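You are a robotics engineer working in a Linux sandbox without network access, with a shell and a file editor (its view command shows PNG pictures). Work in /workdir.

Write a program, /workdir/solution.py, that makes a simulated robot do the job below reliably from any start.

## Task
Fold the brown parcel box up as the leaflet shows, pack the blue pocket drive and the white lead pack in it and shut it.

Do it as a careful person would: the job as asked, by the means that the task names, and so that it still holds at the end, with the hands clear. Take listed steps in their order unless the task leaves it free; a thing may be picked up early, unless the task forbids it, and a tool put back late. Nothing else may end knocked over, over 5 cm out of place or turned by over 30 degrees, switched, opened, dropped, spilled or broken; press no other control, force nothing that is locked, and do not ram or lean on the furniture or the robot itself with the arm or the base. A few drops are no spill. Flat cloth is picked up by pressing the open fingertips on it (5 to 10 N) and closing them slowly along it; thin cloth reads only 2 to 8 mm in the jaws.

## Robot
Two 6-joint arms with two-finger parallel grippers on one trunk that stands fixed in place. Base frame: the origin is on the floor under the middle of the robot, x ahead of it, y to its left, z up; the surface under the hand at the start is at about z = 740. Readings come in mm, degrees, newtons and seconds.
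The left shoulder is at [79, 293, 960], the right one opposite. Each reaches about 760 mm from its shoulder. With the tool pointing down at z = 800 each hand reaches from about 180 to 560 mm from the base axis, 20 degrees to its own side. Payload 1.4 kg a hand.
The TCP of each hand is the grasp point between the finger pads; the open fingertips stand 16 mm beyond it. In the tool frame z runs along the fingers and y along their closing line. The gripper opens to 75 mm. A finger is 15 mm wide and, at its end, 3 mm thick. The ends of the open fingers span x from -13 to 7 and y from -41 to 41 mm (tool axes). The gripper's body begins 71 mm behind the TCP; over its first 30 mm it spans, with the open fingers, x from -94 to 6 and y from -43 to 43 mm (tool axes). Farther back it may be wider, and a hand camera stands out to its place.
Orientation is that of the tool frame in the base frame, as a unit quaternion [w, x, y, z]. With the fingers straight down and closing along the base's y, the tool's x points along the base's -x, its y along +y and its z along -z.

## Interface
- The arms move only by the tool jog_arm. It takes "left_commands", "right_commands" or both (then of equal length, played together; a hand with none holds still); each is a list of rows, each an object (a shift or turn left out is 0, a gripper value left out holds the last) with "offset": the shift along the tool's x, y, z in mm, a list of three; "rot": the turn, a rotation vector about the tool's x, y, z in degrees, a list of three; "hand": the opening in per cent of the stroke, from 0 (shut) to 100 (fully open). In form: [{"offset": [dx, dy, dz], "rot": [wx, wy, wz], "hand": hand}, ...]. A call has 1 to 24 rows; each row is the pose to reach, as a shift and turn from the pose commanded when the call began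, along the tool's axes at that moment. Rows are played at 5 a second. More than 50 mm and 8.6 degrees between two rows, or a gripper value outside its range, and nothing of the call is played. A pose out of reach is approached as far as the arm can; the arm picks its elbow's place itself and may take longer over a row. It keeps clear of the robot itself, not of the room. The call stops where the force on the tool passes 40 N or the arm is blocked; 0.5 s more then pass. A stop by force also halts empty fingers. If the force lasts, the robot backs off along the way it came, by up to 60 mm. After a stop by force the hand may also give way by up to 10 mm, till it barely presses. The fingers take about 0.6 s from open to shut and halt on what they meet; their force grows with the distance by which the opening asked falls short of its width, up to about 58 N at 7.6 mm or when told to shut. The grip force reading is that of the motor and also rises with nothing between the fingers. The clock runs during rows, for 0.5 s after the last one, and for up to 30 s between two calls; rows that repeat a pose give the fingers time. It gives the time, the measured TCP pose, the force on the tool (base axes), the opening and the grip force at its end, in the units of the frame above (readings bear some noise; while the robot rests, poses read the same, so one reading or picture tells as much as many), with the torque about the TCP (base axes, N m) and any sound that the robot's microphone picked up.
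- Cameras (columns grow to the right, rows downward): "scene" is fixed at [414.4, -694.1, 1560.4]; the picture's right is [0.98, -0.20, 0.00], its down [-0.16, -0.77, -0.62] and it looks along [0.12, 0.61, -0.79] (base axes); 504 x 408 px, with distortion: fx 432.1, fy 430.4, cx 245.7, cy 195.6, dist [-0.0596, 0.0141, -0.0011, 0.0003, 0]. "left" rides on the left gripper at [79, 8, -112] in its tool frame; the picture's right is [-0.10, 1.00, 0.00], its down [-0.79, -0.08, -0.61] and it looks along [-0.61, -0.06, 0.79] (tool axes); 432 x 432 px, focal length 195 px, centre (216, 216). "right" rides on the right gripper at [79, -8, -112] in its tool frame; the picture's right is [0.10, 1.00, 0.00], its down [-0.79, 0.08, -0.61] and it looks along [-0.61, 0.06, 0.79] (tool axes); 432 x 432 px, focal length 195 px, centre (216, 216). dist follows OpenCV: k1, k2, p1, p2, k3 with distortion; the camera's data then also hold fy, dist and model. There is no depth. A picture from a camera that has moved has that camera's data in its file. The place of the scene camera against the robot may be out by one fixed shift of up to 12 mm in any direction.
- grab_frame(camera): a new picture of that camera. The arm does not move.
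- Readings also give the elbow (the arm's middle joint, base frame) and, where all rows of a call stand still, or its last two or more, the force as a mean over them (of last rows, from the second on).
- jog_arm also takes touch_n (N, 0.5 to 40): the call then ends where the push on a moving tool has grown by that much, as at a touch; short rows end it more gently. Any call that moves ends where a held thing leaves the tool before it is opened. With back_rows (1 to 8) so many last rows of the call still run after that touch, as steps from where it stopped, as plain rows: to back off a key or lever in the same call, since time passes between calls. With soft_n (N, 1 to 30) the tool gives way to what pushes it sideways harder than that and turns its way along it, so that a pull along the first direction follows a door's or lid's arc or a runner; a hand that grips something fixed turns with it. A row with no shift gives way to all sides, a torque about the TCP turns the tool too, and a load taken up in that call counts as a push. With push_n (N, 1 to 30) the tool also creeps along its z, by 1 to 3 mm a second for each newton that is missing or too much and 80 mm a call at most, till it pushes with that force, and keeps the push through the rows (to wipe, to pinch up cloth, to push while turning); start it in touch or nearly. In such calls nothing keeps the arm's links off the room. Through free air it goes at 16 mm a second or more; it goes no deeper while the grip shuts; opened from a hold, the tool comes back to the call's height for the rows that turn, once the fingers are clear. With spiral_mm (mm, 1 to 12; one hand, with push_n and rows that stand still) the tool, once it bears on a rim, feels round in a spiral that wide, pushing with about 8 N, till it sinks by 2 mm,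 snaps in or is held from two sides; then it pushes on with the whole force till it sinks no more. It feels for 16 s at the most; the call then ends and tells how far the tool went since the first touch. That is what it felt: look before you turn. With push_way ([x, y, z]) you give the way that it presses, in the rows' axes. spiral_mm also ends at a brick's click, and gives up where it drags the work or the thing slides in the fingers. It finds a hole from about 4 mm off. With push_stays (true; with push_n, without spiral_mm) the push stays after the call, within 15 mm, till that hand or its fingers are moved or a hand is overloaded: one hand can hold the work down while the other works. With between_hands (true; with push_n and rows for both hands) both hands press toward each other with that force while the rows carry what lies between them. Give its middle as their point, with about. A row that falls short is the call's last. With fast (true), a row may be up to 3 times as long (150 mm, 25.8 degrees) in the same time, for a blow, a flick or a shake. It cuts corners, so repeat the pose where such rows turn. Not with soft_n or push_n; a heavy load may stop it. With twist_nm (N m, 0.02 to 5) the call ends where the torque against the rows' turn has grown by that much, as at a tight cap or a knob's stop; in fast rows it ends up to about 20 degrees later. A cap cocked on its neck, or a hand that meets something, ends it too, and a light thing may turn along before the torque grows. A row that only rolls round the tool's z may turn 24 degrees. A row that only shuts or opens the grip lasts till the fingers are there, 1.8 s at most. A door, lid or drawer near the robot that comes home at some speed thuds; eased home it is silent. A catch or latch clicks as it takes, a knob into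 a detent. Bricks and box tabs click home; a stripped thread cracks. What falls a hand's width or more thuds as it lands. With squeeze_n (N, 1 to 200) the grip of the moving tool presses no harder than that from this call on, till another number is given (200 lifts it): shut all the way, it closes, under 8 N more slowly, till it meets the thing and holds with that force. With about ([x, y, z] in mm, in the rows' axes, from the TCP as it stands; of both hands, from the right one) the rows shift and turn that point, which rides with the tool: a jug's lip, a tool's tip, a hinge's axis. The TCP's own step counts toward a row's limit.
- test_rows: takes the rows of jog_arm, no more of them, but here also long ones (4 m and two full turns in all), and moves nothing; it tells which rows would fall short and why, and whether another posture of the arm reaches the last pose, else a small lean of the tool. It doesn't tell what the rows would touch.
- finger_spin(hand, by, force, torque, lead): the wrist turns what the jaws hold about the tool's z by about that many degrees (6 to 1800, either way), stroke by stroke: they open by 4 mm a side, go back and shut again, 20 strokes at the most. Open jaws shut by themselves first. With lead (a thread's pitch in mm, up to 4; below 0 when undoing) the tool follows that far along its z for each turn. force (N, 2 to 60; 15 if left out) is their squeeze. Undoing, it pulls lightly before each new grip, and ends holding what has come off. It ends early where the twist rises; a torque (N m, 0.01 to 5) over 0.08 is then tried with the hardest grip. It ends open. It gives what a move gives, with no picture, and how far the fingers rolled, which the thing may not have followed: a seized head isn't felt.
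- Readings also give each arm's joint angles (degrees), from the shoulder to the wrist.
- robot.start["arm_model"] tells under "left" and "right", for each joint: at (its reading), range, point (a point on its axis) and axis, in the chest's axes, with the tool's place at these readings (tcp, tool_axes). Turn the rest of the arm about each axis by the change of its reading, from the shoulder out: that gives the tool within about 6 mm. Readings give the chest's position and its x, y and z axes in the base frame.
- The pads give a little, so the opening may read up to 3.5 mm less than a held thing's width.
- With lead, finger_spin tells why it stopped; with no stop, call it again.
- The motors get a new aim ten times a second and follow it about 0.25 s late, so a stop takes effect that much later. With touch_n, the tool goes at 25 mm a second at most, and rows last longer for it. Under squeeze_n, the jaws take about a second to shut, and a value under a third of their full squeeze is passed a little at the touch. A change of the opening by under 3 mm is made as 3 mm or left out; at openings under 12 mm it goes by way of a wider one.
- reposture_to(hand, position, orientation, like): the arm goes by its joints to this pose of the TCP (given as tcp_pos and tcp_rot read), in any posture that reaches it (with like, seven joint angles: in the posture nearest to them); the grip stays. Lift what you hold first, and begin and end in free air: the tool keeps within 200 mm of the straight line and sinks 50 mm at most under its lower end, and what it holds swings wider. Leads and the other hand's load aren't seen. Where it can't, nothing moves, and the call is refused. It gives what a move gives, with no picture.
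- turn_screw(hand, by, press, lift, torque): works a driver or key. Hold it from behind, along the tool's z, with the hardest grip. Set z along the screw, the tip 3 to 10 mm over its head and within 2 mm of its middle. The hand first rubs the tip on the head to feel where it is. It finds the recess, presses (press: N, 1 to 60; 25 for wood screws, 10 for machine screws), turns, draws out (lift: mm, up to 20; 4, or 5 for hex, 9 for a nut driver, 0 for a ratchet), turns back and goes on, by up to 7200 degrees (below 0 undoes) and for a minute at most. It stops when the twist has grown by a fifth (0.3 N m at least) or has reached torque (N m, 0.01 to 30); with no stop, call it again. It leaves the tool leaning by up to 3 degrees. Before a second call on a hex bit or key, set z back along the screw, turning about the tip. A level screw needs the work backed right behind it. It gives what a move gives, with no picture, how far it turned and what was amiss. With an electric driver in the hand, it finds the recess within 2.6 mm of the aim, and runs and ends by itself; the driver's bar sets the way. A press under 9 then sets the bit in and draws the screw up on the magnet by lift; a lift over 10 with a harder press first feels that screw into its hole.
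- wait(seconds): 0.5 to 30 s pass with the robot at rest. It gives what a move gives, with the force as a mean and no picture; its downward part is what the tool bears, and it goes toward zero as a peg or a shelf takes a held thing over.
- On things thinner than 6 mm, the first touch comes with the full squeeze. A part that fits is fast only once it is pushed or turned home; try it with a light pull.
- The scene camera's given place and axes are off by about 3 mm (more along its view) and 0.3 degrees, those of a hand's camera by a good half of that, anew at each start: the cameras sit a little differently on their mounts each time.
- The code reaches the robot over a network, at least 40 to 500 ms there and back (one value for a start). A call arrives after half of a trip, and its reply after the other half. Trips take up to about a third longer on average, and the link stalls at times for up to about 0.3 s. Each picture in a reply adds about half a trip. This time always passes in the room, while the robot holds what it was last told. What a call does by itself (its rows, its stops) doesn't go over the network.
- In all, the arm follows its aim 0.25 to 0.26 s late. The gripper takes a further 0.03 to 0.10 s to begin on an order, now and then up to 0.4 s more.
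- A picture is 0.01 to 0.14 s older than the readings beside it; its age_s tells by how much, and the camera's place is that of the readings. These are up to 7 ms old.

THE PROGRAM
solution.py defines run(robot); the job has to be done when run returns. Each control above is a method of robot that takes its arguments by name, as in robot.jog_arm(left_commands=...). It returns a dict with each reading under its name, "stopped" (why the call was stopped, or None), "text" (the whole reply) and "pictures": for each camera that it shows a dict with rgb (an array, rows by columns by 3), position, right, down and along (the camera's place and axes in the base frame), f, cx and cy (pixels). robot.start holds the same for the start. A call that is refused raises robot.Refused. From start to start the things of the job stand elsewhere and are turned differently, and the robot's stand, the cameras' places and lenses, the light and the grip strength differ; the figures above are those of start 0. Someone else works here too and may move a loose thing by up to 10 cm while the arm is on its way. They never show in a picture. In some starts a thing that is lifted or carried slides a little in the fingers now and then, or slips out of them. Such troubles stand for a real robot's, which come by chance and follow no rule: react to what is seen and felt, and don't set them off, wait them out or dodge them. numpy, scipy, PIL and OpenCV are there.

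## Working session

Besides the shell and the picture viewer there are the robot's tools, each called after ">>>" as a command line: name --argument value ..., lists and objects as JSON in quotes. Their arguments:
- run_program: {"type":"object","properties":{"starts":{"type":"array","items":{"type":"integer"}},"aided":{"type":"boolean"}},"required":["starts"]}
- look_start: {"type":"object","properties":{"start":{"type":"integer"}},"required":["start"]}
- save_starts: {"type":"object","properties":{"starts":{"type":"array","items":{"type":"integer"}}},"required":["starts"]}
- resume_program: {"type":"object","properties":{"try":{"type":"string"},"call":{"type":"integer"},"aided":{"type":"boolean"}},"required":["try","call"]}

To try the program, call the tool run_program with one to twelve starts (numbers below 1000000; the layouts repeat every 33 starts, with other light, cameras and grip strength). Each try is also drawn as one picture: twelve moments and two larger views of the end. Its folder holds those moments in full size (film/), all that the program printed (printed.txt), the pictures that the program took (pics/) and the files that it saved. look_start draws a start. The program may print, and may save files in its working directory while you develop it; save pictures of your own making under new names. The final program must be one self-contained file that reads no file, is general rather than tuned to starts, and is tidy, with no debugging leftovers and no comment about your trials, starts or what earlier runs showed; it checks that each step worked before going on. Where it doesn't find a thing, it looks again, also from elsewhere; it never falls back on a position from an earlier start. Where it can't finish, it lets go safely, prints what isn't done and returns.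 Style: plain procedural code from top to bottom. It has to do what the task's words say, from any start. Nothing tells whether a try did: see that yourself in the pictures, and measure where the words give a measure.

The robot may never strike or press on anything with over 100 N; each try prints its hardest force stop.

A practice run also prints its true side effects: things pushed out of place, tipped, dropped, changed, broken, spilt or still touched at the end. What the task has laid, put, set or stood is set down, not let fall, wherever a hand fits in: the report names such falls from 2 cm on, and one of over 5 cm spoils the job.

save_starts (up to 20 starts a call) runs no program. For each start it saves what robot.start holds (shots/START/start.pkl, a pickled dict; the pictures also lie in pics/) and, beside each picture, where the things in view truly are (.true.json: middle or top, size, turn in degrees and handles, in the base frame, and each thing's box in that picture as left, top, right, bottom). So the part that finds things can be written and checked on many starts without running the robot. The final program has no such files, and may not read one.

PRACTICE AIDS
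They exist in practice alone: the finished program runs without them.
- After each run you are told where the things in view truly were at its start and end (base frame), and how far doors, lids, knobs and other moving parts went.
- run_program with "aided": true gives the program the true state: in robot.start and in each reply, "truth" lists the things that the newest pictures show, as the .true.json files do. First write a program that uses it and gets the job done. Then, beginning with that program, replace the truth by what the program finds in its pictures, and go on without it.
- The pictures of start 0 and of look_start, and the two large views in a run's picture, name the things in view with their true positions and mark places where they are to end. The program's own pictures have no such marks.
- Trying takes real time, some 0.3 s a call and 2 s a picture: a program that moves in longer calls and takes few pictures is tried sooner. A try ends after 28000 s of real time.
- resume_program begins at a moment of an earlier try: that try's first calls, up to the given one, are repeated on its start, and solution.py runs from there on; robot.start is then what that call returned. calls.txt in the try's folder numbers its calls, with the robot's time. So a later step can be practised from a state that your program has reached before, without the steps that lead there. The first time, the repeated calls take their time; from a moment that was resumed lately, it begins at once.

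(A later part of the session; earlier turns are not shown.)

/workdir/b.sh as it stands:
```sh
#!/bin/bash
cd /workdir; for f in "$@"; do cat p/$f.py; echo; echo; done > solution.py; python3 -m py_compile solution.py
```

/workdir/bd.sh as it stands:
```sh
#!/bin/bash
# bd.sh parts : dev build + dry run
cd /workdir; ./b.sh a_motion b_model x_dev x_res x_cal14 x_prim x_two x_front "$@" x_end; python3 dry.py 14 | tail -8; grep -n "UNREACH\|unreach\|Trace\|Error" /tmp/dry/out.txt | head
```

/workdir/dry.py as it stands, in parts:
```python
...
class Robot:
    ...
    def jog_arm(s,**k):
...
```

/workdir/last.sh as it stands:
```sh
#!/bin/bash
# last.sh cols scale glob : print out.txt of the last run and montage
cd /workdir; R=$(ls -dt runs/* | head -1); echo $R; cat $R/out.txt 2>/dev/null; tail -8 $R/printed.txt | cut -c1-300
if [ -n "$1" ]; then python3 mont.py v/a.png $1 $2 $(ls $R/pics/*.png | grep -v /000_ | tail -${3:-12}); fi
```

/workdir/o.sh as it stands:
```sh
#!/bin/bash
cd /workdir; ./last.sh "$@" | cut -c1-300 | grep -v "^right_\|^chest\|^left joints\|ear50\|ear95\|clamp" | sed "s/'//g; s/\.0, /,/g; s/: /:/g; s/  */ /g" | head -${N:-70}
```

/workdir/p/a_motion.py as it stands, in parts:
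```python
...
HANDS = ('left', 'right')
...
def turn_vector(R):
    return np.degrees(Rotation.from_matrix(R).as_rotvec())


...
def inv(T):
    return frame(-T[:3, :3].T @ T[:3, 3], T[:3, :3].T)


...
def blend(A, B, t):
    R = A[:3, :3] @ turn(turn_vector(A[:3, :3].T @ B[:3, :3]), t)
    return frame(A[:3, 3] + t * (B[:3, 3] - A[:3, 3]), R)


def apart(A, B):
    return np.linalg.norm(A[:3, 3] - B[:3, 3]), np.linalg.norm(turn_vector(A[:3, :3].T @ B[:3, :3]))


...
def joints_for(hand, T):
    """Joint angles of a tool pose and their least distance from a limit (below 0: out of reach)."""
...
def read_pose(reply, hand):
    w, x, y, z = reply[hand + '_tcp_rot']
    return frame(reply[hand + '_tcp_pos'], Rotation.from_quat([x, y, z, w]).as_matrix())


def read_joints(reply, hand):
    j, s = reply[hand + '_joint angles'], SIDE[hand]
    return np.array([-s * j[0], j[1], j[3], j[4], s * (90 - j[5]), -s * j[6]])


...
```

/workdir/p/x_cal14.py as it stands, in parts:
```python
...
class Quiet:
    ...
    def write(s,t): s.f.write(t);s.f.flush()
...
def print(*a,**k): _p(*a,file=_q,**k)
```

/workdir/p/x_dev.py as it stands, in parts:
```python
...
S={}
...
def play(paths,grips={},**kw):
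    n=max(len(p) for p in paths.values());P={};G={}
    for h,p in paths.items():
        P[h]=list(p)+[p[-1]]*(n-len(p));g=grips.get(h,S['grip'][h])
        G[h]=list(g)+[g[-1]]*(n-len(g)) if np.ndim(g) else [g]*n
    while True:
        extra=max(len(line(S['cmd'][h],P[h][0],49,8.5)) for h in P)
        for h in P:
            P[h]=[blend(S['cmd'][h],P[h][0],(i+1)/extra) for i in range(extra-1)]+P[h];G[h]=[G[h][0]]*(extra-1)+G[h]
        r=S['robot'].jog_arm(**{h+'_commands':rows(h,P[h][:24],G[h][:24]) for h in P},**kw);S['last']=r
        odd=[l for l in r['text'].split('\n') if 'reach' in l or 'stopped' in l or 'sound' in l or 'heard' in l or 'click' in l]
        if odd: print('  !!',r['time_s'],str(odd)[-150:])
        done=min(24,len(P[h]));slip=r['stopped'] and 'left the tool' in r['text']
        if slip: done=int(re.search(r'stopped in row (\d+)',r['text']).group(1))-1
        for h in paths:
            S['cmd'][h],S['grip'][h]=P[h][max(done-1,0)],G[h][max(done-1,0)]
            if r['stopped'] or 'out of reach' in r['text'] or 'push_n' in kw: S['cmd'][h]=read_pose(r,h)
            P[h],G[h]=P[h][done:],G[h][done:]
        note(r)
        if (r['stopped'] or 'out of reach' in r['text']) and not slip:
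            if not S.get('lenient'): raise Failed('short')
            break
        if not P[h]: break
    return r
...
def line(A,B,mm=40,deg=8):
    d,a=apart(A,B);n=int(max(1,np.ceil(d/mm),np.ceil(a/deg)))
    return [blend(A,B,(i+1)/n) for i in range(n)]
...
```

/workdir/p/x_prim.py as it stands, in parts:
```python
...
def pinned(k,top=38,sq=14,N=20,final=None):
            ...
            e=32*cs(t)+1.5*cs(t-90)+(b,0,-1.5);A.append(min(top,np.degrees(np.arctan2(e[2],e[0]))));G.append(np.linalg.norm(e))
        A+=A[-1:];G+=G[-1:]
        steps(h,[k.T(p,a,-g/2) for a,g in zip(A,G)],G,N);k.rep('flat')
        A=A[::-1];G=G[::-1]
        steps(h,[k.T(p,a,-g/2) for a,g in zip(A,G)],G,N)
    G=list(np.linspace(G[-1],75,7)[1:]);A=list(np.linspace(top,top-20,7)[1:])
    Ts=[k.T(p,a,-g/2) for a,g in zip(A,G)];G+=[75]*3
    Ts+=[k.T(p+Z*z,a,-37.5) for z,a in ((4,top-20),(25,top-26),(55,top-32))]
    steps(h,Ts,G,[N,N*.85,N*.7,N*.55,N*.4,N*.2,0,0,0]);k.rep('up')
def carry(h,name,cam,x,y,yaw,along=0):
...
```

```bash
cd /workdir; cat > o2.sh <<'EOF'
#!/bin/bash
cd /workdir; N=${N:-90} ./o.sh "$@" 2>/dev/null | grep -v "want\|squeezed" | sed -E 's/(bear[+-]|fear[+-]|side[+-]|front|top|inner):-?[0-9.]*,? *//g'
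EOF
chmod +x o2.sh; ./o2.sh 4 1.2 4
```

```text
runs/035_start14
186 down b=10 r tip [-9. -0.5 0.1] cmd [-8.3 7.2 -8.1] F [ 0.7 -0.2 19.6] gap 57.2 (410,-83,741,176,0) {}
188 rolled r tip [-10.3 0.3 -1.7] cmd [-43. 12.9 -23. ] F [ 4. -2.5 17.8] gap 39.6 (410,-80,742,176,0) {flap:44.2, }
189 up r tip [ 9.9 -6.3 82.8] cmd [-10.1 -0.9 58.1] F [ 0.3 0.5 -2.6] gap 75.1 (409,-75,741,176,0) {flap:17.8, }
191 down b=28 r tip [ 1.5 -4.6 14.6] cmd [-26.9 7.2 -8. ] F [ 0.3 -0.7 0.1] gap 75.1 (409,-75,741,176,0) {flap:17.8, }
193 rolled r tip [-24.9 -0.6 -0.9] cmd [-62.4 15. -23.7] F [ 0.4 -1.5 6.2] gap 32.8 (409,-75,741,176,0) {flap:17.8, }
194 up r tip [-9.1 -7.3 79.7] cmd [-28.9 -0.9 58.1] F [ 0.1 -0.1 -2.6] gap 75.1 (409,-75,742,176,0) {flap:17.8, }
196 down b=28 r tip [ 2.2 -4.2 16.1] cmd [-26.9 7.2 -8. ] F [0.3 1.3 1.2] gap 75.1 (409,-75,742,176,0) {flap:17.8, }
198 rolled r tip [-24.3 -0.1 -1.5] cmd [-62.4 15. -23.7] F [-0.3 0.7 5. ] gap 31.1 (409,-75,741,176,0) {flap:17.8, }
199 up r tip [-8.8 -7.6 77.9] cmd [-28.9 -0.9 58.1] F [ 0.2 0.1 -1.4] gap 74.5 (409,-74,742,176,0) {flap:17.8, }
201 down b=28 r tip [ 2.2 -4. 15.1] cmd [-26.9 7.2 -8. ] F [-1.7 -1.8 1.7] gap 74.5 (409,-74,742,176,0) {flap:17.8, }
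203 rolled r tip [-23.7 -0.3 -1.5] cmd [-62.4 15. -23.7] F [-0.8 3. 6.7] gap 32.0 (409,-74,742,176,0) {flap:17.8, }
204 up r tip [-7.9 -6.7 79.4] cmd [-28.9 -0.9 58.1] F [-0.5 -2.1 -0.6] gap 75.1 (408,-74,742,176,0) {flap:17.8, }
206 down b=28 r tip [ 2.6 -3.8 15. ] cmd [-26.9 7.2 -7.9] F [-1. -0.4 2. ] gap 75.1 (408,-74,742,176,0) {flap:17.8, }
208 rolled r tip [-24. 0.1 -1.5] cmd [-62.4 15.1 -23.7] F [ 0.2 -1.1 6.6] gap 32.4 (408,-74,742,176,0) {flap:17.8, }
209 up r tip [-9.7 -6.9 80.2] cmd [-28.9 -0.9 58.1] F [-1.1 0. -2.4] gap 74.5 (408,-74,741,175,0) {flap:17.8, }
211 down b=28 r tip [ 1.8 -2.6 17.4] cmd [-26.8 7.3 -7.7] F [-0.9 -2.2 1.7] gap 74.5 (408,-74,741,175,0) {flap:17.8, }
213 rolled r tip [-24. 2.1 -1.1] cmd [-62.6 15.7 -23.6] F [ 1.7 -2. 6.4] gap 32.0 (408,-74,741,175,0) {flap:17.8, }
214 up r tip [-8.7 -7.5 81.7] cmd [-28.9 -0.8 58.1] F [ 0.3 -3.8 0.1] gap 75.1 (408,-73,742,175,0) {flap:17.8, }
218 down b=10 r tip [11.8 23.3 17.2] cmd [-0.2 -9.3 -4.3] F [0.6 1.4 1.5] gap 58.3 (408,-73,742,175,0) {flap:17.8, }
220 rolled r tip [-35.9 18.1 -2.2] cmd [-64.9 -16.7 -31.7] F [-2. -6. 17.4] gap 34.2 (408,-74,742,175,0) {flap:17.8, }
221 up r tip [-2.4 20.6 79.6] cmd [-9.8 0.2 58. ] F [-4.5 -1. -1.9] gap 74.7 (407,-75,742,175,0) {flap:17.8, }
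223 down b=10 r tip [11.8 23.3 18.5] cmd [-0.2 -9.4 -4.3] F [ 0.5 -0.3 0.7] gap 56.7 (407,-75,742,175,0) {flap:17.8, }
225 rolled r tip [-36.7 18.6 -1.5] cmd [-64.9 -16.6 -31.6] F [-1.2 -6. 16.8] gap 35.3 (407,-75,742,175,0) {flap:17.8, }
226 up r tip [-2.1 21.5 79.9] cmd [-9.8 0.2 58. ] F [-3.1 -0.8 -0.8] gap 75.1 (406,-77,742,175,0) {flap:17.8, }
228 down b=10 r tip [11.7 22.2 18. ] cmd [-0.2 -9.4 -4.3] F [1.4 0.5 0.1] gap 57.1 (406,-77,742,175,0) {flap:17.8, }
230 rolled r tip [-38.7 18.3 -2.2] cmd [-65. -16.4 -31.6] F [-0.7 -4.9 15.9] gap 33.8 (406,-77,742,175,0) {flap:17.8, }
231 up r tip [-2. 22.1 80.7] cmd [-9.8 0.2 58. ] F [-1.1 -0.2 -2.3] gap 74.5 (405,-78,742,175,0) {flap:17.8, }
233 down b=10 r tip [12.8 22.7 18.1] cmd [-0.2 -9.5 -4.2] F [ 1.3 -0.6 1.7] gap 56.5 (405,-78,742,175,0) {flap:17.8, }
235 rolled r tip [-37.7 18.1 -1.7] cmd [-65. -16.4 -31.5] F [-1.1 -5.1 16. ] gap 34.9 (405,-78,742,175,0) {flap:17.8, }
236 up r tip [-0.7 22. 80.6] cmd [-9.8 0.2 58. ] F [-3.8 -0.5 -1.6] gap 74.9 (404,-79,742,175,0) {flap:17.8, }
238 down b=10 r tip [11.8 22.2 19. ] cmd [-0.2 -9.5 -4.2] F [ 1. -0.4 0.3] gap 58.1 (404,-79,742,175,0) {flap:17.8, }
240 rolled r tip [-38.9 18.3 -1.6] cmd [-65.1 -16.3 -31.5] F [ 0.7 -3.9 14. ] gap 33.8 (404,-79,742,175,0) {flap:17.8, }
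241 up r tip [-2. 22.4 80.6] cmd [-9.8 0.2 58. ] F [-2.8 -0.2 -1.8] gap 74.9 (403,-80,742,174,0) {flap:17.8, }
243 down b=10 r tip [10.8 22.9 19.5] cmd [-0.5 -9.4 -4. ] F [ 2.4 -0. 0.6] gap 56.9 (403,-80,742,174,0) {flap:17.8, }
245 rolled r tip [-38.3 19.3 -1.4] cmd [-65.2 -16.8 -31.3] F [-3. -5.8 18.7] gap 35.3 (403,-80,742,174,0) {flap:17.8, }
246 up r tip [-1.9 21.8 80.5] cmd [-9.8 0.2 58. ] F [-0.9 0. -2.2] gap 74.7 (402,-81,742,174,0) {flap:17.8, }
250 down b=10 r tip [-23.9 -23.5 7.5] cmd [-15. 10.6 -12.2] F [ 1.8 2.1 11.6] gap 56.5 (402,-81,742,174,0) {flap:17.8, }
252 rolled r tip [-61.8 -27.7 -2.3] cmd [-76.5 0.4 -34.4] F [-4.8 6.2 24.1] gap 34.9 (397,-78,742,171,0) {flap:17.8, }
253 up r tip [-16.2 -18.9 72.3] cmd [-10.2 -0.1 58. ] F [-4.4 -1.6 1.2] gap 74.5 (397,-80,742,171,0) {flap:17.8, }
255 down b=10 r tip [-22.9 -23.4 8.3] cmd [-14.4 10.3 -11.2] F [3.6 1.1 7.6] gap 56.9 (396,-79,742,171,0) {flap:17.8, }
257 rolled r tip [-65.1 -31.2 -1.8] cmd [-73.6 -1.7 -32.5] F [-5.5 7.5 26.8] gap 35.5 (394,-78,742,169,0) {flap:17.8, }
258 up r tip [-15.7 -19.4 73. ] cmd [-10.2 -0.1 58. ] F [-1.4 0.3 -1.3] gap 74.9 (394,-79,742,169,0) {flap:17.8, }
260 down b=10 r tip [-21.6 -21.9 8.5] cmd [-14. 10.2 -10.5] F [ 0.6 -0.1 5.1] gap 56.9 (394,-79,742,169,0) {flap:17.8, }
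262 rolled r tip [-63.9 -32.8 -1.3] cmd [-71.4 -3. -31.2] F [-7. 9. 27.8] gap 35.6 (392,-77,742,168,0) {flap:17.8, }
263 up r tip [-15.3 -19.8 74.5] cmd [-10.2 -0.1 58. ] F [-3.6 -1.2 1.9] gap 75.1 (392,-78,742,169,0) {flap:17.8, }
265 down b=10 r tip [-20.6 -22.3 8.6] cmd [-13.9 10.2 -10.4] F [3.6 1.7 4.7] gap 57.1 (392,-78,742,169,0) {flap:17.8, }
267 rolled r tip [-65.5 -33. -1.8] cmd [-71.2 -3.1 -31. ] F [-7.1 9.1 29.1] gap 35.8 (390,-77,742,167,0) {flap:17.8, }
268 up r tip [-16.3 -19.5 76. ] cmd [-10.2 -0.1 58. ] F [-4.9 -1.8 1.6] gap 75.1 (390,-77,742,167,0) {flap:17.8, }
270 down b=10 r tip [-21.1 -21.8 9. ] cmd [-13.5 10. -9.8] F [-1.3 -0.2 2.5] gap 57.1 (390,-77,742,167,0) {flap:17.8, }
272 rolled r tip [-65.1 -35.2 -1. ] cmd [-68.9 -4.1 -29.8] F [-7.9 7.6 25.9] gap 34.4 (389,-76,742,167,0) {flap:17.8, }
273 up r tip [-13.3 -20.7 75.9] cmd [-10.2 -0.1 58. ] F [-3.1 -1.5 -0.1] gap 75.1 (388,-76,742,166,0) {flap:17.8, }
275 down b=10 r tip [-19.8 -22. 9.3] cmd [-13.2 10. -9.5] F [-0.5 0.1 2.1] gap 57.1 (388,-76,742,166,0) {flap:17.8, }
277 rolled r tip [-65.4 -36.7 -0.3] cmd [-67.6 -4.6 -29. ] F [-6.1 6.7 22.1] gap 33.1 (387,-75,742,166,0) {flap:17.8, }
278 up r tip [-14. -21.7 76.5] cmd [-10.2 -0.1 58. ] F [-4.6 -1.1 -0.3] gap 74.5 (387,-75,742,166,0) {flap:17.8, }
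```

```bash
cd /workdir; python3 - <<'EOF'
import pickle,numpy as np
C=pickle.load(open('runs/035_start14/calls.pkl','rb'))
for c in C[:8]:
    r=c['r']
    if 'text' in r:
        print(c['n'],[l for l in r['text'].split('\n') if not l.startswith(('left_','right_','chest','time_s'))],r.get('right_tcp_pos'),c['cmd']['right'][:3,3].round(1),r.get('right_joint angles'))
EOF
```

```text
183 ["left joints allow a turn about the tool's z of: [140.0, -100.0]"] [402.6, -208.0, 869.3] [ 404.5 -207.8  870.4] [10.8, 16.2, 0.0, 111.4, 43.3, 66.7, -78.3]
184 ["right joints allow a turn about the tool's z of: [130.0, -110.0]"] [387.6, -368.4, 855.3] [ 387.3 -368.5  856. ] [-11.0, 25.2, 0.0, 102.1, 49.3, 88.6, -11.5]
185 ["right joints allow a turn about the tool's z of: [140.0, -100.0]"] [385.3, -390.1, 772.1] [ 385.7 -389.2  772.3] [-15.5, 35.8, 0.0, 107.3, 34.5, 85.8, -15.7]
186 ["right joints allow a turn about the tool's z of: [140.0, -100.0]"] [385.8, -390.4, 754.3] [ 393.4 -391.7  746.7] [-15.6, 38.2, 0.0, 108.1, 31.0, 85.8, -15.7]
187 ["right joints allow a turn about the tool's z of: [140.0, -100.0]"] [386.3, -387.4, 754.4] [ 393.7 -388.1  746.9] [-15.2, 38.1, 0.0, 108.3, 30.9, 85.5, -15.6]
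188 ["right joints allow a turn about the tool's z of: [110.0, -130.0]"] [384.5, -363.5, 763.0] [ 397.7 -335.3  740.4] [4.9, 43.0, 0.0, 106.4, 34.7, 124.9, 6.8]
189 ["right joints allow a turn about the tool's z of: [130.0, -110.0]"] [380.8, -410.2, 847.9] [ 385.2 -395.   818. ] [-10.1, 28.9, 0.0, 100.7, 49.5, 104.8, -13.0]
190 ["right joints allow a turn about the tool's z of: [140.0, -100.0]"] [377.5, -389.9, 811.7] [ 385.6 -369.9  784. ] [-11.1, 32.1, 0.0, 103.8, 44.7, 95.7, -13.7]
```

```bash
cd /workdir; cat > chk.py <<'EOF'
import pickle,glob,sys,numpy as np
exec(open('p/a_motion.py').read())
np.set_printoptions(suppress=True,precision=1,linewidth=200)
C=[c for c in pickle.load(open(glob.glob(f'runs/{sys.argv[1]}*/calls.pkl')[0],'rb')) if 'time_s' in c['r']]
h=sys.argv[2];a,b=int(sys.argv[3]),int(sys.argv[4])
for p,c in zip(C,C[1:]):
    if a<=c['n']<=b:
        M=read_pose(c['r'],h);alt=read_pose(p['r'],h)@inv(p['cmd'][h])@c['cmd'][h]
        print(c['n'],'cmd-meas',np.array(apart(M,c['cmd'][h])),'if rebased',np.array(apart(M,alt)),'q diff',joints_for(h,c['cmd'][h])[0]-read_joints(c['r'],h),'grip',round(c['grip'][h]),c['r'][h+'_finger_gap'],c['r'][h+'_grasp_force'])
EOF
python3 chk.py 035 right 185 196; echo; ls runs/*/calls.pkl | head -3; python3 - <<'EOF'
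import pickle,glob,numpy as np
exec(open('/workdir/p/a_motion.py').read())
for f in sorted(glob.glob('/workdir/runs/*/calls.pkl')):
    C=[c for c in pickle.load(open(f,'rb')) if 'time_s' in c['r']]
    for h in HANDS:
        d=[(apart(read_pose(c['r'],h),c['cmd'][h]),c['n']) for c in C]
        if d: print(f[14:17],h,np.round(max(d)[0],1),max(d)[1],np.round(max(d,key=lambda x:x[0][1])[0],1),max(d,key=lambda x:x[0][1])[1])
EOF
```

```text
185 cmd-meas [1.  0.1] if rebased [1.7 0.5] q diff [ 0.1  0.  -0.2  0.1 -0.1  0.1] grip 76 57.2 0.1
186 cmd-meas [10.9  2.1] if rebased [10.9  2.2] q diff [ 0.1  0.9  0.4 -3.3 -0.1 -0.1] grip 76 57.2 0.0
187 cmd-meas [10.6  2. ] if rebased [0.7 0.4] q diff [ 0.3  0.9  0.4 -3.3  0.2  0.3] grip 51 51.1 12.4
188 cmd-meas [38.5 10.8] if rebased [32.9 10.8] q diff [ 0.4  0.8  0.3 -5.3 -8.8  3. ] grip 45 39.6 4.5
189 cmd-meas [33.9 10.8] if rebased [2.1 0.3] q diff [ -2.3   0.4   5.   -8.4 -10.1   0.4] grip 100 75.1 0.1
190 cmd-meas [35.1 10.9] if rebased [1.7 0.2] q diff [ -1.5   1.3   4.2  -8.6 -10.1   0.9] grip 99 75.1 0.0
191 cmd-meas [39.3 10.6] if rebased [0.6 0.3] q diff [-0.6  2.5  2.8 -8.1 -9.9  2.3] grip 99 75.1 0.1
192 cmd-meas [39.4 10.6] if rebased [1.4 0.1] q diff [-0.4  2.4  2.8 -8.2 -9.8  2.7] grip 72 57.1 0.1
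193 cmd-meas [43.3 12.6] if rebased [8.2 2. ] q diff [  0.2   0.6  -0.1  -6.2 -10.    2.9] grip 43 32.8 0.1
194 cmd-meas [31.1 10.5] if rebased [8.5 2.2] q diff [-2.1 -0.   4.9 -8.5 -9.5  0.5] grip 100 75.1 0.0
195 cmd-meas [36.3 10.6] if rebased [1.5 0.2] q diff [-1.3  1.5  4.3 -8.8 -9.9  1.1] grip 99 75.1 0.1
196 cmd-meas [40.8 10.3] if rebased [0.1 0.3] q diff [-0.4  2.7  2.9 -8.4 -9.7  2.5] grip 99 75.1 0.0

runs/014_start14/calls.pkl
runs/016_start14/calls.pkl
runs/017_start14/calls.pkl
014 left [0.2 0. ] 10 [0.1 0. ] 1
014 right [51.2 11.4] 20 [51.2 11.4] 20
016 left [0.1 0. ] 4 [0.1 0. ] 1
016 right [17.7  3.6] 18 [17.7  3.6] 18
017 left [0.1 0. ] 9 [0. 0.] 1
017 right [59.4 13.8] 22 [58.9 13.9] 17
018 left [45.4 11.2] 34 [45.4 11.2] 34
018 right [45.  12.1] 20 [45.  12.1] 20
019 left [42.4  9.4] 52 [42.4  9.4] 52
019 right [42.5  9.8] 64 [42.5  9.8] 64
020 left [23.2  4.7] 80 [22.8  4.8] 108
020 right [19.8  4.5] 95 [19.7  4.5] 92
021 left [17.   4.1] 130 [17.   4.1] 130
021 right [28.   6.2] 127 [27.7  6.4] 135
022 left [25.9  4.9] 140 [22.6  5.5] 139
022 right [27.7  6.2] 133 [27.7  6.2] 133
023 left [34.3  7.2] 83 [33.6  8.6] 143
023 right [57.6 11.7] 142 [57.6 11.7] 142
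025 left [11.4  2.9] 3 [11.4  2.9] 3
025 right [0.9 0.6] 2 [0.8 0.6] 1
026 left [39.4  8.4] 86 [39.4  8.4] 85
026 right [38.   9.1] 85 [35.9  9.5] 81
027 left [37.9  8. ] 80 [37.2  8.1] 87
027 right [36.2  8.5] 162 [36.2  8.5] 162
028 left [8.5 2.8] 161 [8.5 2.8] 161
028 right [35.4  8.2] 162 [35.4  8.2] 162
029 left [8.5 2.8] 161 [8.5 2.8] 161
029 right [29.5  6.9] 165 [29.2  6.9] 159
030 left [9.9 1.6] 165 [5.7 2.1] 161
030 right [68.2 17.1] 167 [68.2 17.1] 167
031 left [8.8 2.7] 161 [8.8 2.7] 161
031 right [29.4  6.9] 166 [29.3  6.9] 158
032 left [20.5  4.6] 174 [20.5  4.6] 174
032 right [31.2  7.4] 177 [31.2  7.4] 177
033 left [28.3  6.9] 168 [28.3  6.9] 168
033 right [29.6  7.1] 170 [29.5  7.1] 169
034 left [23.9  3.4] 178 [23.9  3.4] 178
034 right [29.8  7.1] 178 [29.8  7.1] 178
035 left [0.7 0.4] 264 [0.7 0.4] 189
035 right [51.7 12.4] 225 [43.2 13. ] 198
```

```bash
cd /workdir; python3 - <<'EOF'
import pickle,glob,numpy as np
exec(open('/workdir/p/a_motion.py').read())
np.set_printoptions(suppress=True,precision=1,linewidth=200)
for f in sorted(glob.glob('/workdir/runs/*/calls.pkl')):
    if f[14:17] not in('014','017','018','019','023','026','027'): continue
    C=[c for c in pickle.load(open(f,'rb')) if 'time_s' in c['r']]
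    for h in HANDS:
        out=[]
        for i,(p,c) in enumerate(zip(C,C[1:])):
            d=apart(read_pose(p['r'],h),p['cmd'][h])
            if (d[0]>28 or d[1]>7) and apart(p['cmd'][h],c['cmd'][h])[0]>0.01:
                e=apart(read_pose(c['r'],h),c['cmd'][h]);out.append('%d:%.0f/%.1f>%.0f/%.1f'%(p['n'],*d,*e))
        print(f[14:17],h,' '.join(out[:14]))
EOF
```

```text
014 left 
014 right 8:38/8.0>2/0.3 12:38/8.3>0/0.2 16:49/10.9>2/0.3 20:51/11.4>1/0.2 24:50/10.9>0/0.2 28:49/11.1>1/0.1 37:34/7.4>3/0.5 41:34/7.7>2/0.6 45:34/7.5>2/0.4 49:38/8.3>0/0.4 53:41/8.9>1/0.6
017 left 
017 right 12:43/9.9>1/0.4 17:59/13.9>2/0.3 22:59/13.8>0/0.4
018 left 26:36/8.1>3/0.1 34:45/11.2>40/9.4 35:40/9.4>3/0.5 39:31/7.5>17/4.3
018 right 19:38/10.5>45/12.1 20:45/12.1>3/0.5 24:32/7.7>21/5.1
019 left 45:33/8.8>1/0.4 52:42/9.4>3/0.6
019 right 64:42/9.8>3/0.6 71:32/8.6>1/0.2
023 left 83:34/7.2>0/0.0 143:34/8.6>15/3.4
023 right 85:29/8.2>24/8.3 90:24/8.3>33/8.2 91:33/8.2>39/8.3 92:39/8.3>33/7.5 93:33/7.5>36/9.1 94:36/9.1>37/8.9 95:37/8.9>30/8.1 98:30/8.3>26/8.3 99:26/8.3>36/8.4 101:36/8.4>46/10.4 108:38/8.4>25/8.2 109:25/8.2>25/8.5 114:25/8.5>36/8.5 115:36/8.5>40/8.5
026 left 75:34/7.2>2/0.1 86:39/8.4>3/0.2
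026 right 81:36/9.5>0/0.2 85:38/9.1>3/0.4
027 left 88:37/8.1>2/0.5 159:31/6.9>32/7.1 160:32/7.1>36/6.8 161:36/6.8>0/0.0
027 right 86:29/7.3>25/5.2
```

```bash
cd /workdir; python3 - <<'EOF'
import pickle,glob,numpy as np
exec(open('/workdir/p/a_motion.py').read())
np.set_printoptions(suppress=True,precision=1,linewidth=200)
C=pickle.load(open('runs/035_start14/calls.pkl','rb'))
for c in C[4:7]:
    r=c['r'];print(c['n'],r['stopped'],r['time_s'],[k for k in r if not k.startswith(('left','right','chest'))],r['right_contact_force'],r['right_moment'],r.get('right_mean force'))
print(C[5]['r']['text'])
for run,ns in (('014',(16,20)),('017',(12,17,22)),('018',(20,)),('035',(188,))):
    for c in pickle.load(open(glob.glob(f'runs/{run}*/calls.pkl')[0],'rb')):
        if c['n'] in ns:
            h='right';M=read_pose(c['r'],h);print(run,c['n'],joints_for(h,c['cmd'][h])[0]-read_joints(c['r'],h),(inv(M)@c['cmd'][h])[:3,3],turn_vector((inv(M)@c['cmd'][h])[:3,:3]),c['r'][h+'_contact_force'],c['r'][h+'_moment'],c['r'][h+'_grasp_force'])
EOF
sed -n 286,298p runs/035_start14/calls.txt
```

```text
187 None 695.9 ['stopped', 'text', 'time_s', 'truth'] [-1.8, -1.7, 19.8] [0.27, 0.19, -0.04] [0.06, -2.0, 19.64]
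188 None 698.6 ['stopped', 'text', 'time_s', 'truth'] [-2.8, -3.8, 17.8] [-0.03, -0.01, -0.06] None
189 None 701.7 ['stopped', 'text', 'time_s', 'truth'] [0.5, -0.3, -2.6] [-0.03, -0.03, -0.04] None
time_s: 698.6
left_tcp_pos: [334.2, 202.0, 915.9]
left_tcp_rot: [0.002, 0.002, 0.999, 0.044]
left_contact_force: [1.0, -0.4, -0.2]
left_moment: [-0.03, 0.02, -0.01]
left_finger_gap: 0.0
left_grasp_force: 32.8
left_joint angles: [19.5, 16.2, 0.0, 100.9, 64.4, 94.7, 19.4]
left_elbow: [148.1, 269.0, 1213.9]
right_tcp_pos: [384.5, -363.5, 763.0]
right_tcp_rot: [-0.003, 0.005, 0.953, -0.302]
right_contact_force: [-2.8, -3.8, 17.8]
right_moment: [-0.03, -0.01, -0.06]
right_finger_gap: 39.6
right_grasp_force: 4.5
right_joint angles: [4.9, 43.0, 0.0, 106.4, 34.7, 124.9, 6.8]
right_elbow: [258.9, -283.0, 1152.9]
right joints allow a turn about the tool's z of: [110.0, -130.0]
chest position: [-0.3, 0.1, 960.2]
chest axes: [[1.0, 0.0, 0.0002], [0.0, 1.0, -0.0001], [-0.0002, 0.0001, 1.0]]
014 16 [-0.2  1.   0.6  8.1 -5.   2. ] [-2.5 49.1  0.9] [-10.6  -2.3   1. ] [3.2, 1.9, 10.8] [-0.14, 0.05, -0.06] 0.0
014 20 [ 0.2  0.9  0.4  9.3 -4.   2.5] [-2.2 51.2 -1.1] [-11.2  -1.4   1.2] [3.2, 0.5, 12.1] [-0.16, 0.03, -0.13] 3.6
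017 12 [-0.3  0.6 -0.1 -9.7 -0.4 -2. ] [-16.4 -39.3   2.1] [ 8.1 -4.1 -4.1] [0.3, 1.1, 21.2] [-0.09, -0.34, 0.17] 8.5
017 17 [  0.    0.5  -0.3 -13.1   1.5  -2.5] [-14.7 -57.   -2.9] [12.1 -2.2 -6.6] [-10.6, -4.1, 14.9] [0.18, -0.19, 0.12] 2.7
017 22 [ -0.    0.6  -0.3 -13.1   0.9  -2.6] [-14.7 -57.6  -1.6] [11.9 -2.5 -6.4] [-7.7, -2.7, 16.3] [-0.02, -0.04, 0.07] 0.1
018 20 [ 0.1  0.1 -0.5 -8.2 -6.9 -2.7] [-37.7 -24.4   3. ] [  3.8 -10.   -5.5] [-1.7, -7.2, 0.6] [0.33, -0.29, -0.04] 0.1
035 188 [ 0.4  0.8  0.3 -5.3 -8.8  3. ] [-13.   36.2   2.1] [-9.4 -2.5  4.9] [-2.8, -3.8, 17.8] [-0.03, -0.01, -0.06] 4.5
286 678.9 s jog_arm
287 680.3 s jog_arm
288 683.7 s jog_arm
289 687.3 s jog_arm
290 690.7 s jog_arm
291 692.3 s jog_arm
292 694.3 s jog_arm
293 695.9 s jog_arm
294 698.6 s jog_arm
295 701.7 s jog_arm
296 703.1 s jog_arm
297 705.3 s jog_arm
298 706.9 s jog_arm
```

```bash
cd /workdir
cat >> p/x_dev.py <<'EOF'
def resync(h):
    d,a=apart(read_pose(S['last'],h),S['cmd'][h])
    if d>5 or a>1.5: print('  RESYNC',h,round(d),round(a));S['cmd'][h]=read_pose(S['last'],h)
EOF
sed -i "s/N\*.2,0,0,0\]);k.rep('up')/N*.2,0,0,0]);k.rep('up');resync(h)/" p/x_prim.py; ./bd.sh e13
```

```text
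 0
dry: calls 99 time 187
```

>>> resume_program --try "034_start14" --call 288 --aided true

```text
start 14: the program ran to its end; ended at 722 s after 17 calls; force stops 0; side effects: carton lid is still touched; carton flap is still touched; picture: runs/036_start14/film.png
truly, at the start (base frame, mm): brown parcel box middle [457.0, -95.0, 741.0], turned -170.0 degrees; blue pocket drive middle [451.0, 251.0, 748.0], turned 68.0 degrees; brown parcel box inside top [458.0, -97.0, 743.0], turned -170.0 degrees; white lead pack middle [299.0, 215.0, 750.0], turned -19.0 degrees; brown parcel box right side middle [350.0, -114.0, 741.0], turned to 0.0 degrees (shut 90.0, open 0.0); brown parcel box right front ear middle [332.0, -8.0, 741.0], turned to -0.0 degrees (shut 90.0, open 0.0); brown parcel box front wall middle [439.0, 9.0, 741.0], turned to -0.0 degrees (shut 90.0, open 0.0); brown parcel box right back ear middle [368.0, -218.0, 741.0], turned to 0.0 degrees (shut 90.0, open 0.0); brown parcel box wall top middle [435.0, 37.0, 741.0], turned to -0.0 degrees (shut 90.0, open 0.0); brown parcel box inner wall middle [430.0, 64.0, 741.0], turned to 0.0 degrees (shut 90.0, open 0.0); brown parcel box back wall middle [475.0, -200.0, 741.0], turned to -0.0 degrees (shut 90.0, open 0.0); brown parcel box left side middle [565.0, -77.0, 741.0], turned to 0.0 degrees (shut 90.0, open 0.0); brown parcel box left front ear middle [546.0, 29.0, 741.0], turned to -0.0 degrees (shut 90.0, open 0.0); brown parcel box right lid wing middle [396.0, -320.0, 741.0], turned to 0.0 degrees (shut 90.0, open 0.0); brown parcel box left back ear middle [582.0, -181.0, 741.0], turned to 0.0 degrees (shut 90.0, open 0.0); brown parcel box lid middle [493.0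, -300.0, 741.0], turned to 0.0 degrees (shut 90.0, open 0.0)
truly, at the end (base frame, mm): brown parcel box middle [408.0, -81.0, 741.0], turned 176.0 degrees; blue pocket drive middle [451.0, 251.0, 748.0], turned 68.0 degrees; brown parcel box inside top [407.0, -83.0, 743.0], turned 176.0 degrees; white lead pack middle [299.0, 215.0, 750.0], turned -19.0 degrees; brown parcel box lid flap middle [389.0, -352.0, 757.0], turned to 127.6 degrees (shut 90.0, open 0.0); brown parcel box lid middle [393.0, -288.0, 741.0], turned to 0.0 degrees (shut 90.0, open 0.0); brown parcel box right lid wing middle [295.0, -284.0, 742.0], turned to 0.5 degrees (shut 90.0, open 0.0); brown parcel box left lid wing middle [491.0, -298.0, 742.0], turned to 0.3 degrees (shut 90.0, open 0.0); brown parcel box back wall middle [400.0, -187.0, 741.0], turned to -0.0 degrees (shut 90.0, open 0.0); brown parcel box right back ear middle [345.0, -158.0, 766.0], turned to 83.6 degrees (shut 90.0, open 0.0); brown parcel box left back ear middle [459.0, -166.0, 766.0], turned to 83.1 degrees (shut 90.0, open 0.0); brown parcel box wall top middle [413.0, -3.0, 790.0], turned to 93.4 degrees (shut 90.0, open 0.0); brown parcel box right side middle [324.0, -75.0, 766.0], turned to 89.7 degrees (shut 90.0, open 0.0); brown parcel box left side middle [491.0, -87.0, 766.0], turned to 89.8 degrees (shut 90.0, open 0.0); brown parcel box front wall middle [413.0, 1.0, 766.0], turned to 89.4 degrees (shut 90.0, open 0.0); brown parcel box inner wall middle [413.0, -7.0, 766.0], turned to 85.7 degrees (shut 90.0, open 0.0)
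truly, parts that move: brown parcel box right side turns from 90 (shut) to 0 (open) degrees: 0 at the start, 0 to 89.8 on the way, 89.7 at the end; brown parcel box right front ear turns from 90 (shut) to 0 (open) degrees: -0 at the start, -0 to -0 on the way, -0 at the end; brown parcel box front wall turns from 90 (shut) to 0 (open) degrees: -0 at the start, -0 to 89.4 on the way, 89.4 at the end; brown parcel box right back ear turns from 90 (shut) to 0 (open) degrees: 0 at the start, 0 to 84.3 on the way, 83.6 at the end; brown parcel box wall top turns from 90 (shut) to 0 (open) degrees: -0 at the start, -0 to 93.5 on the way, 93.4 at the end; brown parcel box inner wall turns from 90 (shut) to 0 (open) degrees: 0 at the start, 0 to 85.7 on the way, 85.7 at the end; brown parcel box back wall turns from 90 (shut) to 0 (open) degrees: -0 at the start, -0.1 to 0.2 on the way, -0 at the end; brown parcel box left side turns from 90 (shut) to 0 (open) degrees: 0 at the start, 0 to 89.8 on the way, 89.8 at the end
```

```bash
cd /workdir; ./o2.sh 4 1.2 4 | grep -v "down b"
```

```text
runs/036_start14
188 rolled r tip [-10.3 0.3 -1.7] cmd [-43. 12.9 -23. ] F [ 4. -2.5 17.8] gap 39.6 (410,-80,742,176,0) {flap:44.2, }
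189 up r tip [ 9.4 -5.8 83. ] cmd [-10.1 -0.9 58.1] F [ 0. 1.2 -3.3] gap 75.1 (409,-75,741,176,0) {flap:17.8, }
 RESYNC right 34 11
193 rolled r tip [-29.5 0.4 -0.2] cmd [-62.4 15. -23.7] F [ 5.7 -3.6 15.7] gap 41.9 (409,-77,741,176,0) {flap:97.2, }
194 up r tip [-29. -1.6 59. ] cmd [-28.9 -0.9 58.1] F [ 0.7 3.3 -2.8] gap 75.1 (409,-77,742,176,0) {flap:50.8, }
198 rolled r tip [-41. 0.3 0.2] cmd [-75. 15.4 -24.9] F [ 4.5 1.3 13.8] gap 32.9 (408,-81,742,176,0) {flap:127.6, }
Traceback (most recent call last):
 File "solution.py", line 581, in run
 try:_run(robot)
 ~~~~^^^^^^^
 File "solution.py", line 574, in run
 pinned(k,final=174 if k.th>45 else None)
 ~~~~~~^^^^^^^^^^^^^^^^^^^^^^^^^^^^^^^^^^
 File "solution.py", line 436, in pinned
 steps(h,[k.T(p,a,-g/2) for a,g in zip(A,G)],G,N);k.rep(flat)
 ~~~~~^^^^^^^^^^^^^^^^^^^^^^^^^^^^^^^^^^^^^^^^^^^
 File "solution.py", line 400, in steps
 return play({h:[to_cmd(h,T,-Z*f) for T,f in zip(Ts,press)]},{h:[float(np.clip(g/.75,0,100)) for g in gaps]},**kw)
 File "solution.py", line 296, in play
 r=S[robot].jog_arm(**{h+_commands:rows(h,P[h][:24],G[h][:24]) for h in P},**kw);S[last]=r
Refused:row 8 steps farther than a row can; nothing moved
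```

```bash
cd /workdir; python3 - <<'EOF'
s=open('p/x_dev.py').read()
a=s.index("        extra=max(len(line");b=s.index("        r=S['robot'].jog_arm(**{h+")
s=s[:a]+'''        Q={h:[S['cmd'][h]] for h in P};H={h:[] for h in P}
        for i in range(len(P[h])):
            m=max(len(line(Q[h][-1],P[h][i],49,8.5)) for h in P)
            for h in P:
                A=Q[h][-1];Q[h]+=[blend(A,P[h][i],(j+1)/m) for j in range(m)];H[h]+=[G[h][i]]*m
        P={h:Q[h][1:] for h in P};G=H
'''+s[b:]
open('p/x_dev.py','w').write(s)
EOF
./bd.sh e13
```

```text
 0
dry: calls 99 time 187
```

>>> resume_program --try "034_start14" --call 288 --aided true

```text
start 14: the program ran to its end; ended at 743 s after 24 calls; force stops 1, the hardest at 40 N; side effects: carton lid is still touched; picture: runs/037_start14/film.png
truly, at the start (base frame, mm): brown parcel box middle [457.0, -95.0, 741.0], turned -170.0 degrees; blue pocket drive middle [451.0, 251.0, 748.0], turned 68.0 degrees; brown parcel box inside top [458.0, -97.0, 743.0], turned -170.0 degrees; white lead pack middle [299.0, 215.0, 750.0], turned -19.0 degrees; brown parcel box right side middle [350.0, -114.0, 741.0], turned to 0.0 degrees (shut 90.0, open 0.0); brown parcel box right front ear middle [332.0, -8.0, 741.0], turned to -0.0 degrees (shut 90.0, open 0.0); brown parcel box front wall middle [439.0, 9.0, 741.0], turned to -0.0 degrees (shut 90.0, open 0.0); brown parcel box right back ear middle [368.0, -218.0, 741.0], turned to 0.0 degrees (shut 90.0, open 0.0); brown parcel box wall top middle [435.0, 37.0, 741.0], turned to -0.0 degrees (shut 90.0, open 0.0); brown parcel box inner wall middle [430.0, 64.0, 741.0], turned to 0.0 degrees (shut 90.0, open 0.0); brown parcel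 box back wall middle [475.0, -200.0, 741.0], turned to -0.0 degrees (shut 90.0, open 0.0); brown parcel box left side middle [565.0, -77.0, 741.0], turned to 0.0 degrees (shut 90.0, open 0.0); brown parcel box left front ear middle [546.0, 29.0, 741.0], turned to -0.0 degrees (shut 90.0, open 0.0); brown parcel box right lid wing middle [396.0, -320.0, 741.0], turned to 0.0 degrees (shut 90.0, open 0.0); brown parcel box left back ear middle [582.0, -181.0, 741.0], turned to 0.0 degrees (shut 90.0, open 0.0); brown parcel box lid middle [493.0, -300.0, 741.0], turned to 0.0 degrees (shut 90.0, open 0.0)
truly, at the end (base frame, mm): brown parcel box middle [409.0, -85.0, 742.0], turned 176.0 degrees; blue pocket drive middle [451.0, 251.0, 748.0], turned 68.0 degrees; brown parcel box inside top [408.0, -87.0, 743.0], turned 176.0 degrees; white lead pack middle [299.0, 215.0, 750.0], turned -19.0 degrees; brown parcel box right lid wing middle [295.0, -288.0, 742.0], turned to 0.4 degrees (shut 90.0, open 0.0); brown parcel box lid middle [393.0, -292.0, 741.0], turned to 0.0 degrees (shut 90.0, open 0.0); brown parcel box lid flap middle [388.0, -368.0, 762.0], turned to 91.8 degrees (shut 90.0, open 0.0); brown parcel box right back ear middle [346.0, -162.0, 766.0], turned to 83.7 degrees (shut 90.0, open 0.0); brown parcel box back wall middle [401.0, -191.0, 742.0], turned to -0.0 degrees (shut 90.0, open 0.0); brown parcel box left lid wing middle [491.0, -302.0, 742.0], turned to 0.4 degrees (shut 90.0, open 0.0); brown parcel box left back ear middle [459.0, -171.0, 766.0], turned to 83.2 degrees (shut 90.0, open 0.0); brown parcel box right side middle [325.0, -79.0, 766.0], turned to 89.7 degrees (shut 90.0, open 0.0); brown parcel box wall top middle [414.0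, -7.0, 790.0], turned to 93.4 degrees (shut 90.0, open 0.0); brown parcel box front wall middle [415.0, -4.0, 766.0], turned to 89.4 degrees (shut 90.0, open 0.0); brown parcel box inner wall middle [414.0, -11.0, 766.0], turned to 85.7 degrees (shut 90.0, open 0.0); brown parcel box left side middle [492.0, -92.0, 766.0], turned to 89.7 degrees (shut 90.0, open 0.0)
truly, parts that move: brown parcel box right side turns from 90 (shut) to 0 (open) degrees: 0 at the start, 0 to 89.8 on the way, 89.7 at the end; brown parcel box right front ear turns from 90 (shut) to 0 (open) degrees: -0 at the start, -0 to -0 on the way, -0 at the end; brown parcel box front wall turns from 90 (shut) to 0 (open) degrees: -0 at the start, -0 to 89.4 on the way, 89.4 at the end; brown parcel box right back ear turns from 90 (shut) to 0 (open) degrees: 0 at the start, 0 to 84.3 on the way, 83.7 at the end; brown parcel box wall top turns from 90 (shut) to 0 (open) degrees: -0 at the start, -0 to 93.5 on the way, 93.4 at the end; brown parcel box inner wall turns from 90 (shut) to 0 (open) degrees: 0 at the start, 0 to 85.7 on the way, 85.7 at the end; brown parcel box back wall turns from 90 (shut) to 0 (open) degrees: -0 at the start, -0.1 to 0.2 on the way, -0 at the end; brown parcel box left side turns from 90 (shut) to 0 (open) degrees: 0 at the start, 0 to 89.8 on the way, 89.7 at the end
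```

```bash
cd /workdir; ./o2.sh 4 1.2 4 | grep -v "down b"
```

```text
runs/037_start14
188 rolled r tip [-10.5 0.3 -2. ] cmd [-43. 12.9 -23. ] F [ 3. 3.4 16.1] gap 36.7 (410,-78,742,176,0) {flap:40.6, }
189 up r tip [-9.3 -0.7 56.6] cmd [-10.1 -0.9 58.1] F [ 0.8 5.8 -2.5] gap 75.1 (410,-77,742,176,0) {flap:20.1, }
193 rolled r tip [-32.5 0.4 -1.7] cmd [-62.7 14.8 -23.9] F [ 2.2 -3.5 18.3] gap 35.5 (410,-80,741,176,0) {flap:110.3, }
194 up r tip [-29.2 -1.8 57.9] cmd [-29.5 -0.9 58.1] F [ 0.1 -5.1 0.5] gap 75.1 (410,-80,741,176,0) {flap:57.6, }
198 rolled r tip [-44. -0.4 -0.4] cmd [-79. 15.5 -24.7] F [ 4.3 -3. 17.2] gap 35.8 (409,-85,741,176,0) {flap:128.3, }
199 flat r tip [-41.9 -0.5 0.3] cmd [-58.5 8.6 -9.6] F [ 0.3 1.8 18.2] gap 13.5 (409,-85,742,176,0) {flap:172,}
201 up r tip [-44.2 -2.4 56.1] cmd [-45.6 -0.8 58.1] F [-0.8 1.5 -2.6] gap 74.7 (409,-85,741,176,0) {flap:91.8, }
 !! 743.0 ow 2 (right hand):the force on the tool passed its limit at 40 N (the readings are from after the stop); the commanded pose is now the measured one]
Traceback (most recent call last):
 File "solution.py", line 584, in run
 try:_run(robot)
 ~~~~^^^^^^^
 File "solution.py", line 577, in run
 pinned(k,final=174 if k.th>45 else None)
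 ~~~~~~^^^^^^^^^^^^^^^^^^^^^^^^^^^^^^^^^^
 File "solution.py", line 427, in pinned
 File "solution.py", line 403, in steps
 return play({h:[to_cmd(h,T,-Z*f) for T,f in zip(Ts,press)]},{h:[float(np.clip(g/.75,0,100)) for g in gaps]},**kw)
 File "solution.py", line 310, in play
 if not S.get(lenient):raise Failed(short)
 ^^^^^^^^^^^^^^^^^^^^^
<run_path>.Failed:short
```

```bash
cd /workdir; ./o2.sh | grep  "down b" | tail -1; python3 chk.py 037 right 202 208; python3 - <<'EOF'
import pickle
C=pickle.load(open('runs/037_start14/calls.pkl','rb'))
for c in C[-4:]:
    r=c['r'];print(c['n'],r['right_contact_force'],r['right_moment'],r['right_joint angles'],r['right_tcp_pos'],r['right_tcp_rot'],r['right_finger_gap'],r['right_grasp_force'])
EOF
```

```text
205 down b=10 r tip [-7.6 0.1 1.1] cmd [ 0.5 -9.8 -4.6] F [-2.2 -0.2 23.5] gap 57.8 (409,-85,741,176,0) {flap:91.8, }
203 cmd-meas [1.7 0.5] if rebased [2.5 0.4] q diff [ 0.3 -0.3  0.4 -0.2 -0.1 -0.1] grip 100 74.7 0.0
204 cmd-meas [0.9 0.3] if rebased [1.1 0.7] q diff [ 0.3  0.  -0.   0.1  0.2  0.6] grip 77 58.1 0.2
205 cmd-meas [13.3  3.8] if rebased [12.4  3.9] q diff [ 0.1  0.7  0.2  0.2 -3.6  0.5] grip 77 57.8 0.1
206 cmd-meas [0. 0.] if rebased [13.3  3.8] q diff [ 0.  -0.   0.  -0.1  0.  -0.1] grip 51 51.8 0.1
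203 [2.9, 0.0, 0.1] [0.0, 0.01, -0.01] [9.3, 2.6, 0.0, 131.1, 43.6, 88.4, -80.5] [317.3, -297.2, 856.2] [0.027, -0.706, 0.708, -0.002] 74.7 0.0
204 [0.9, -0.8, 0.3] [0.0, 0.04, 0.01] [11.1, 11.1, 0.0, 147.1, 15.9, 88.9, -79.4] [297.6, -294.1, 773.5] [-0.048, 0.709, -0.703, 0.021] 58.1 0.2
205 [2.2, 0.0, 23.5] [0.05, 0.89, -0.08] [11.3, 15.0, 0.0, 148.4, 10.8, 88.7, -79.2] [294.8, -293.5, 756.2] [-0.048, 0.71, -0.702, 0.019] 57.8 0.1
206 [0.4, 0.6, 4.1] [-0.02, -0.03, -0.03] [11.4, 15.1, 0.0, 147.9, 11.4, 89.5, -79.1] [296.7, -294.9, 757.8] [-0.043, 0.71, -0.702, 0.024] 51.8 0.1
```

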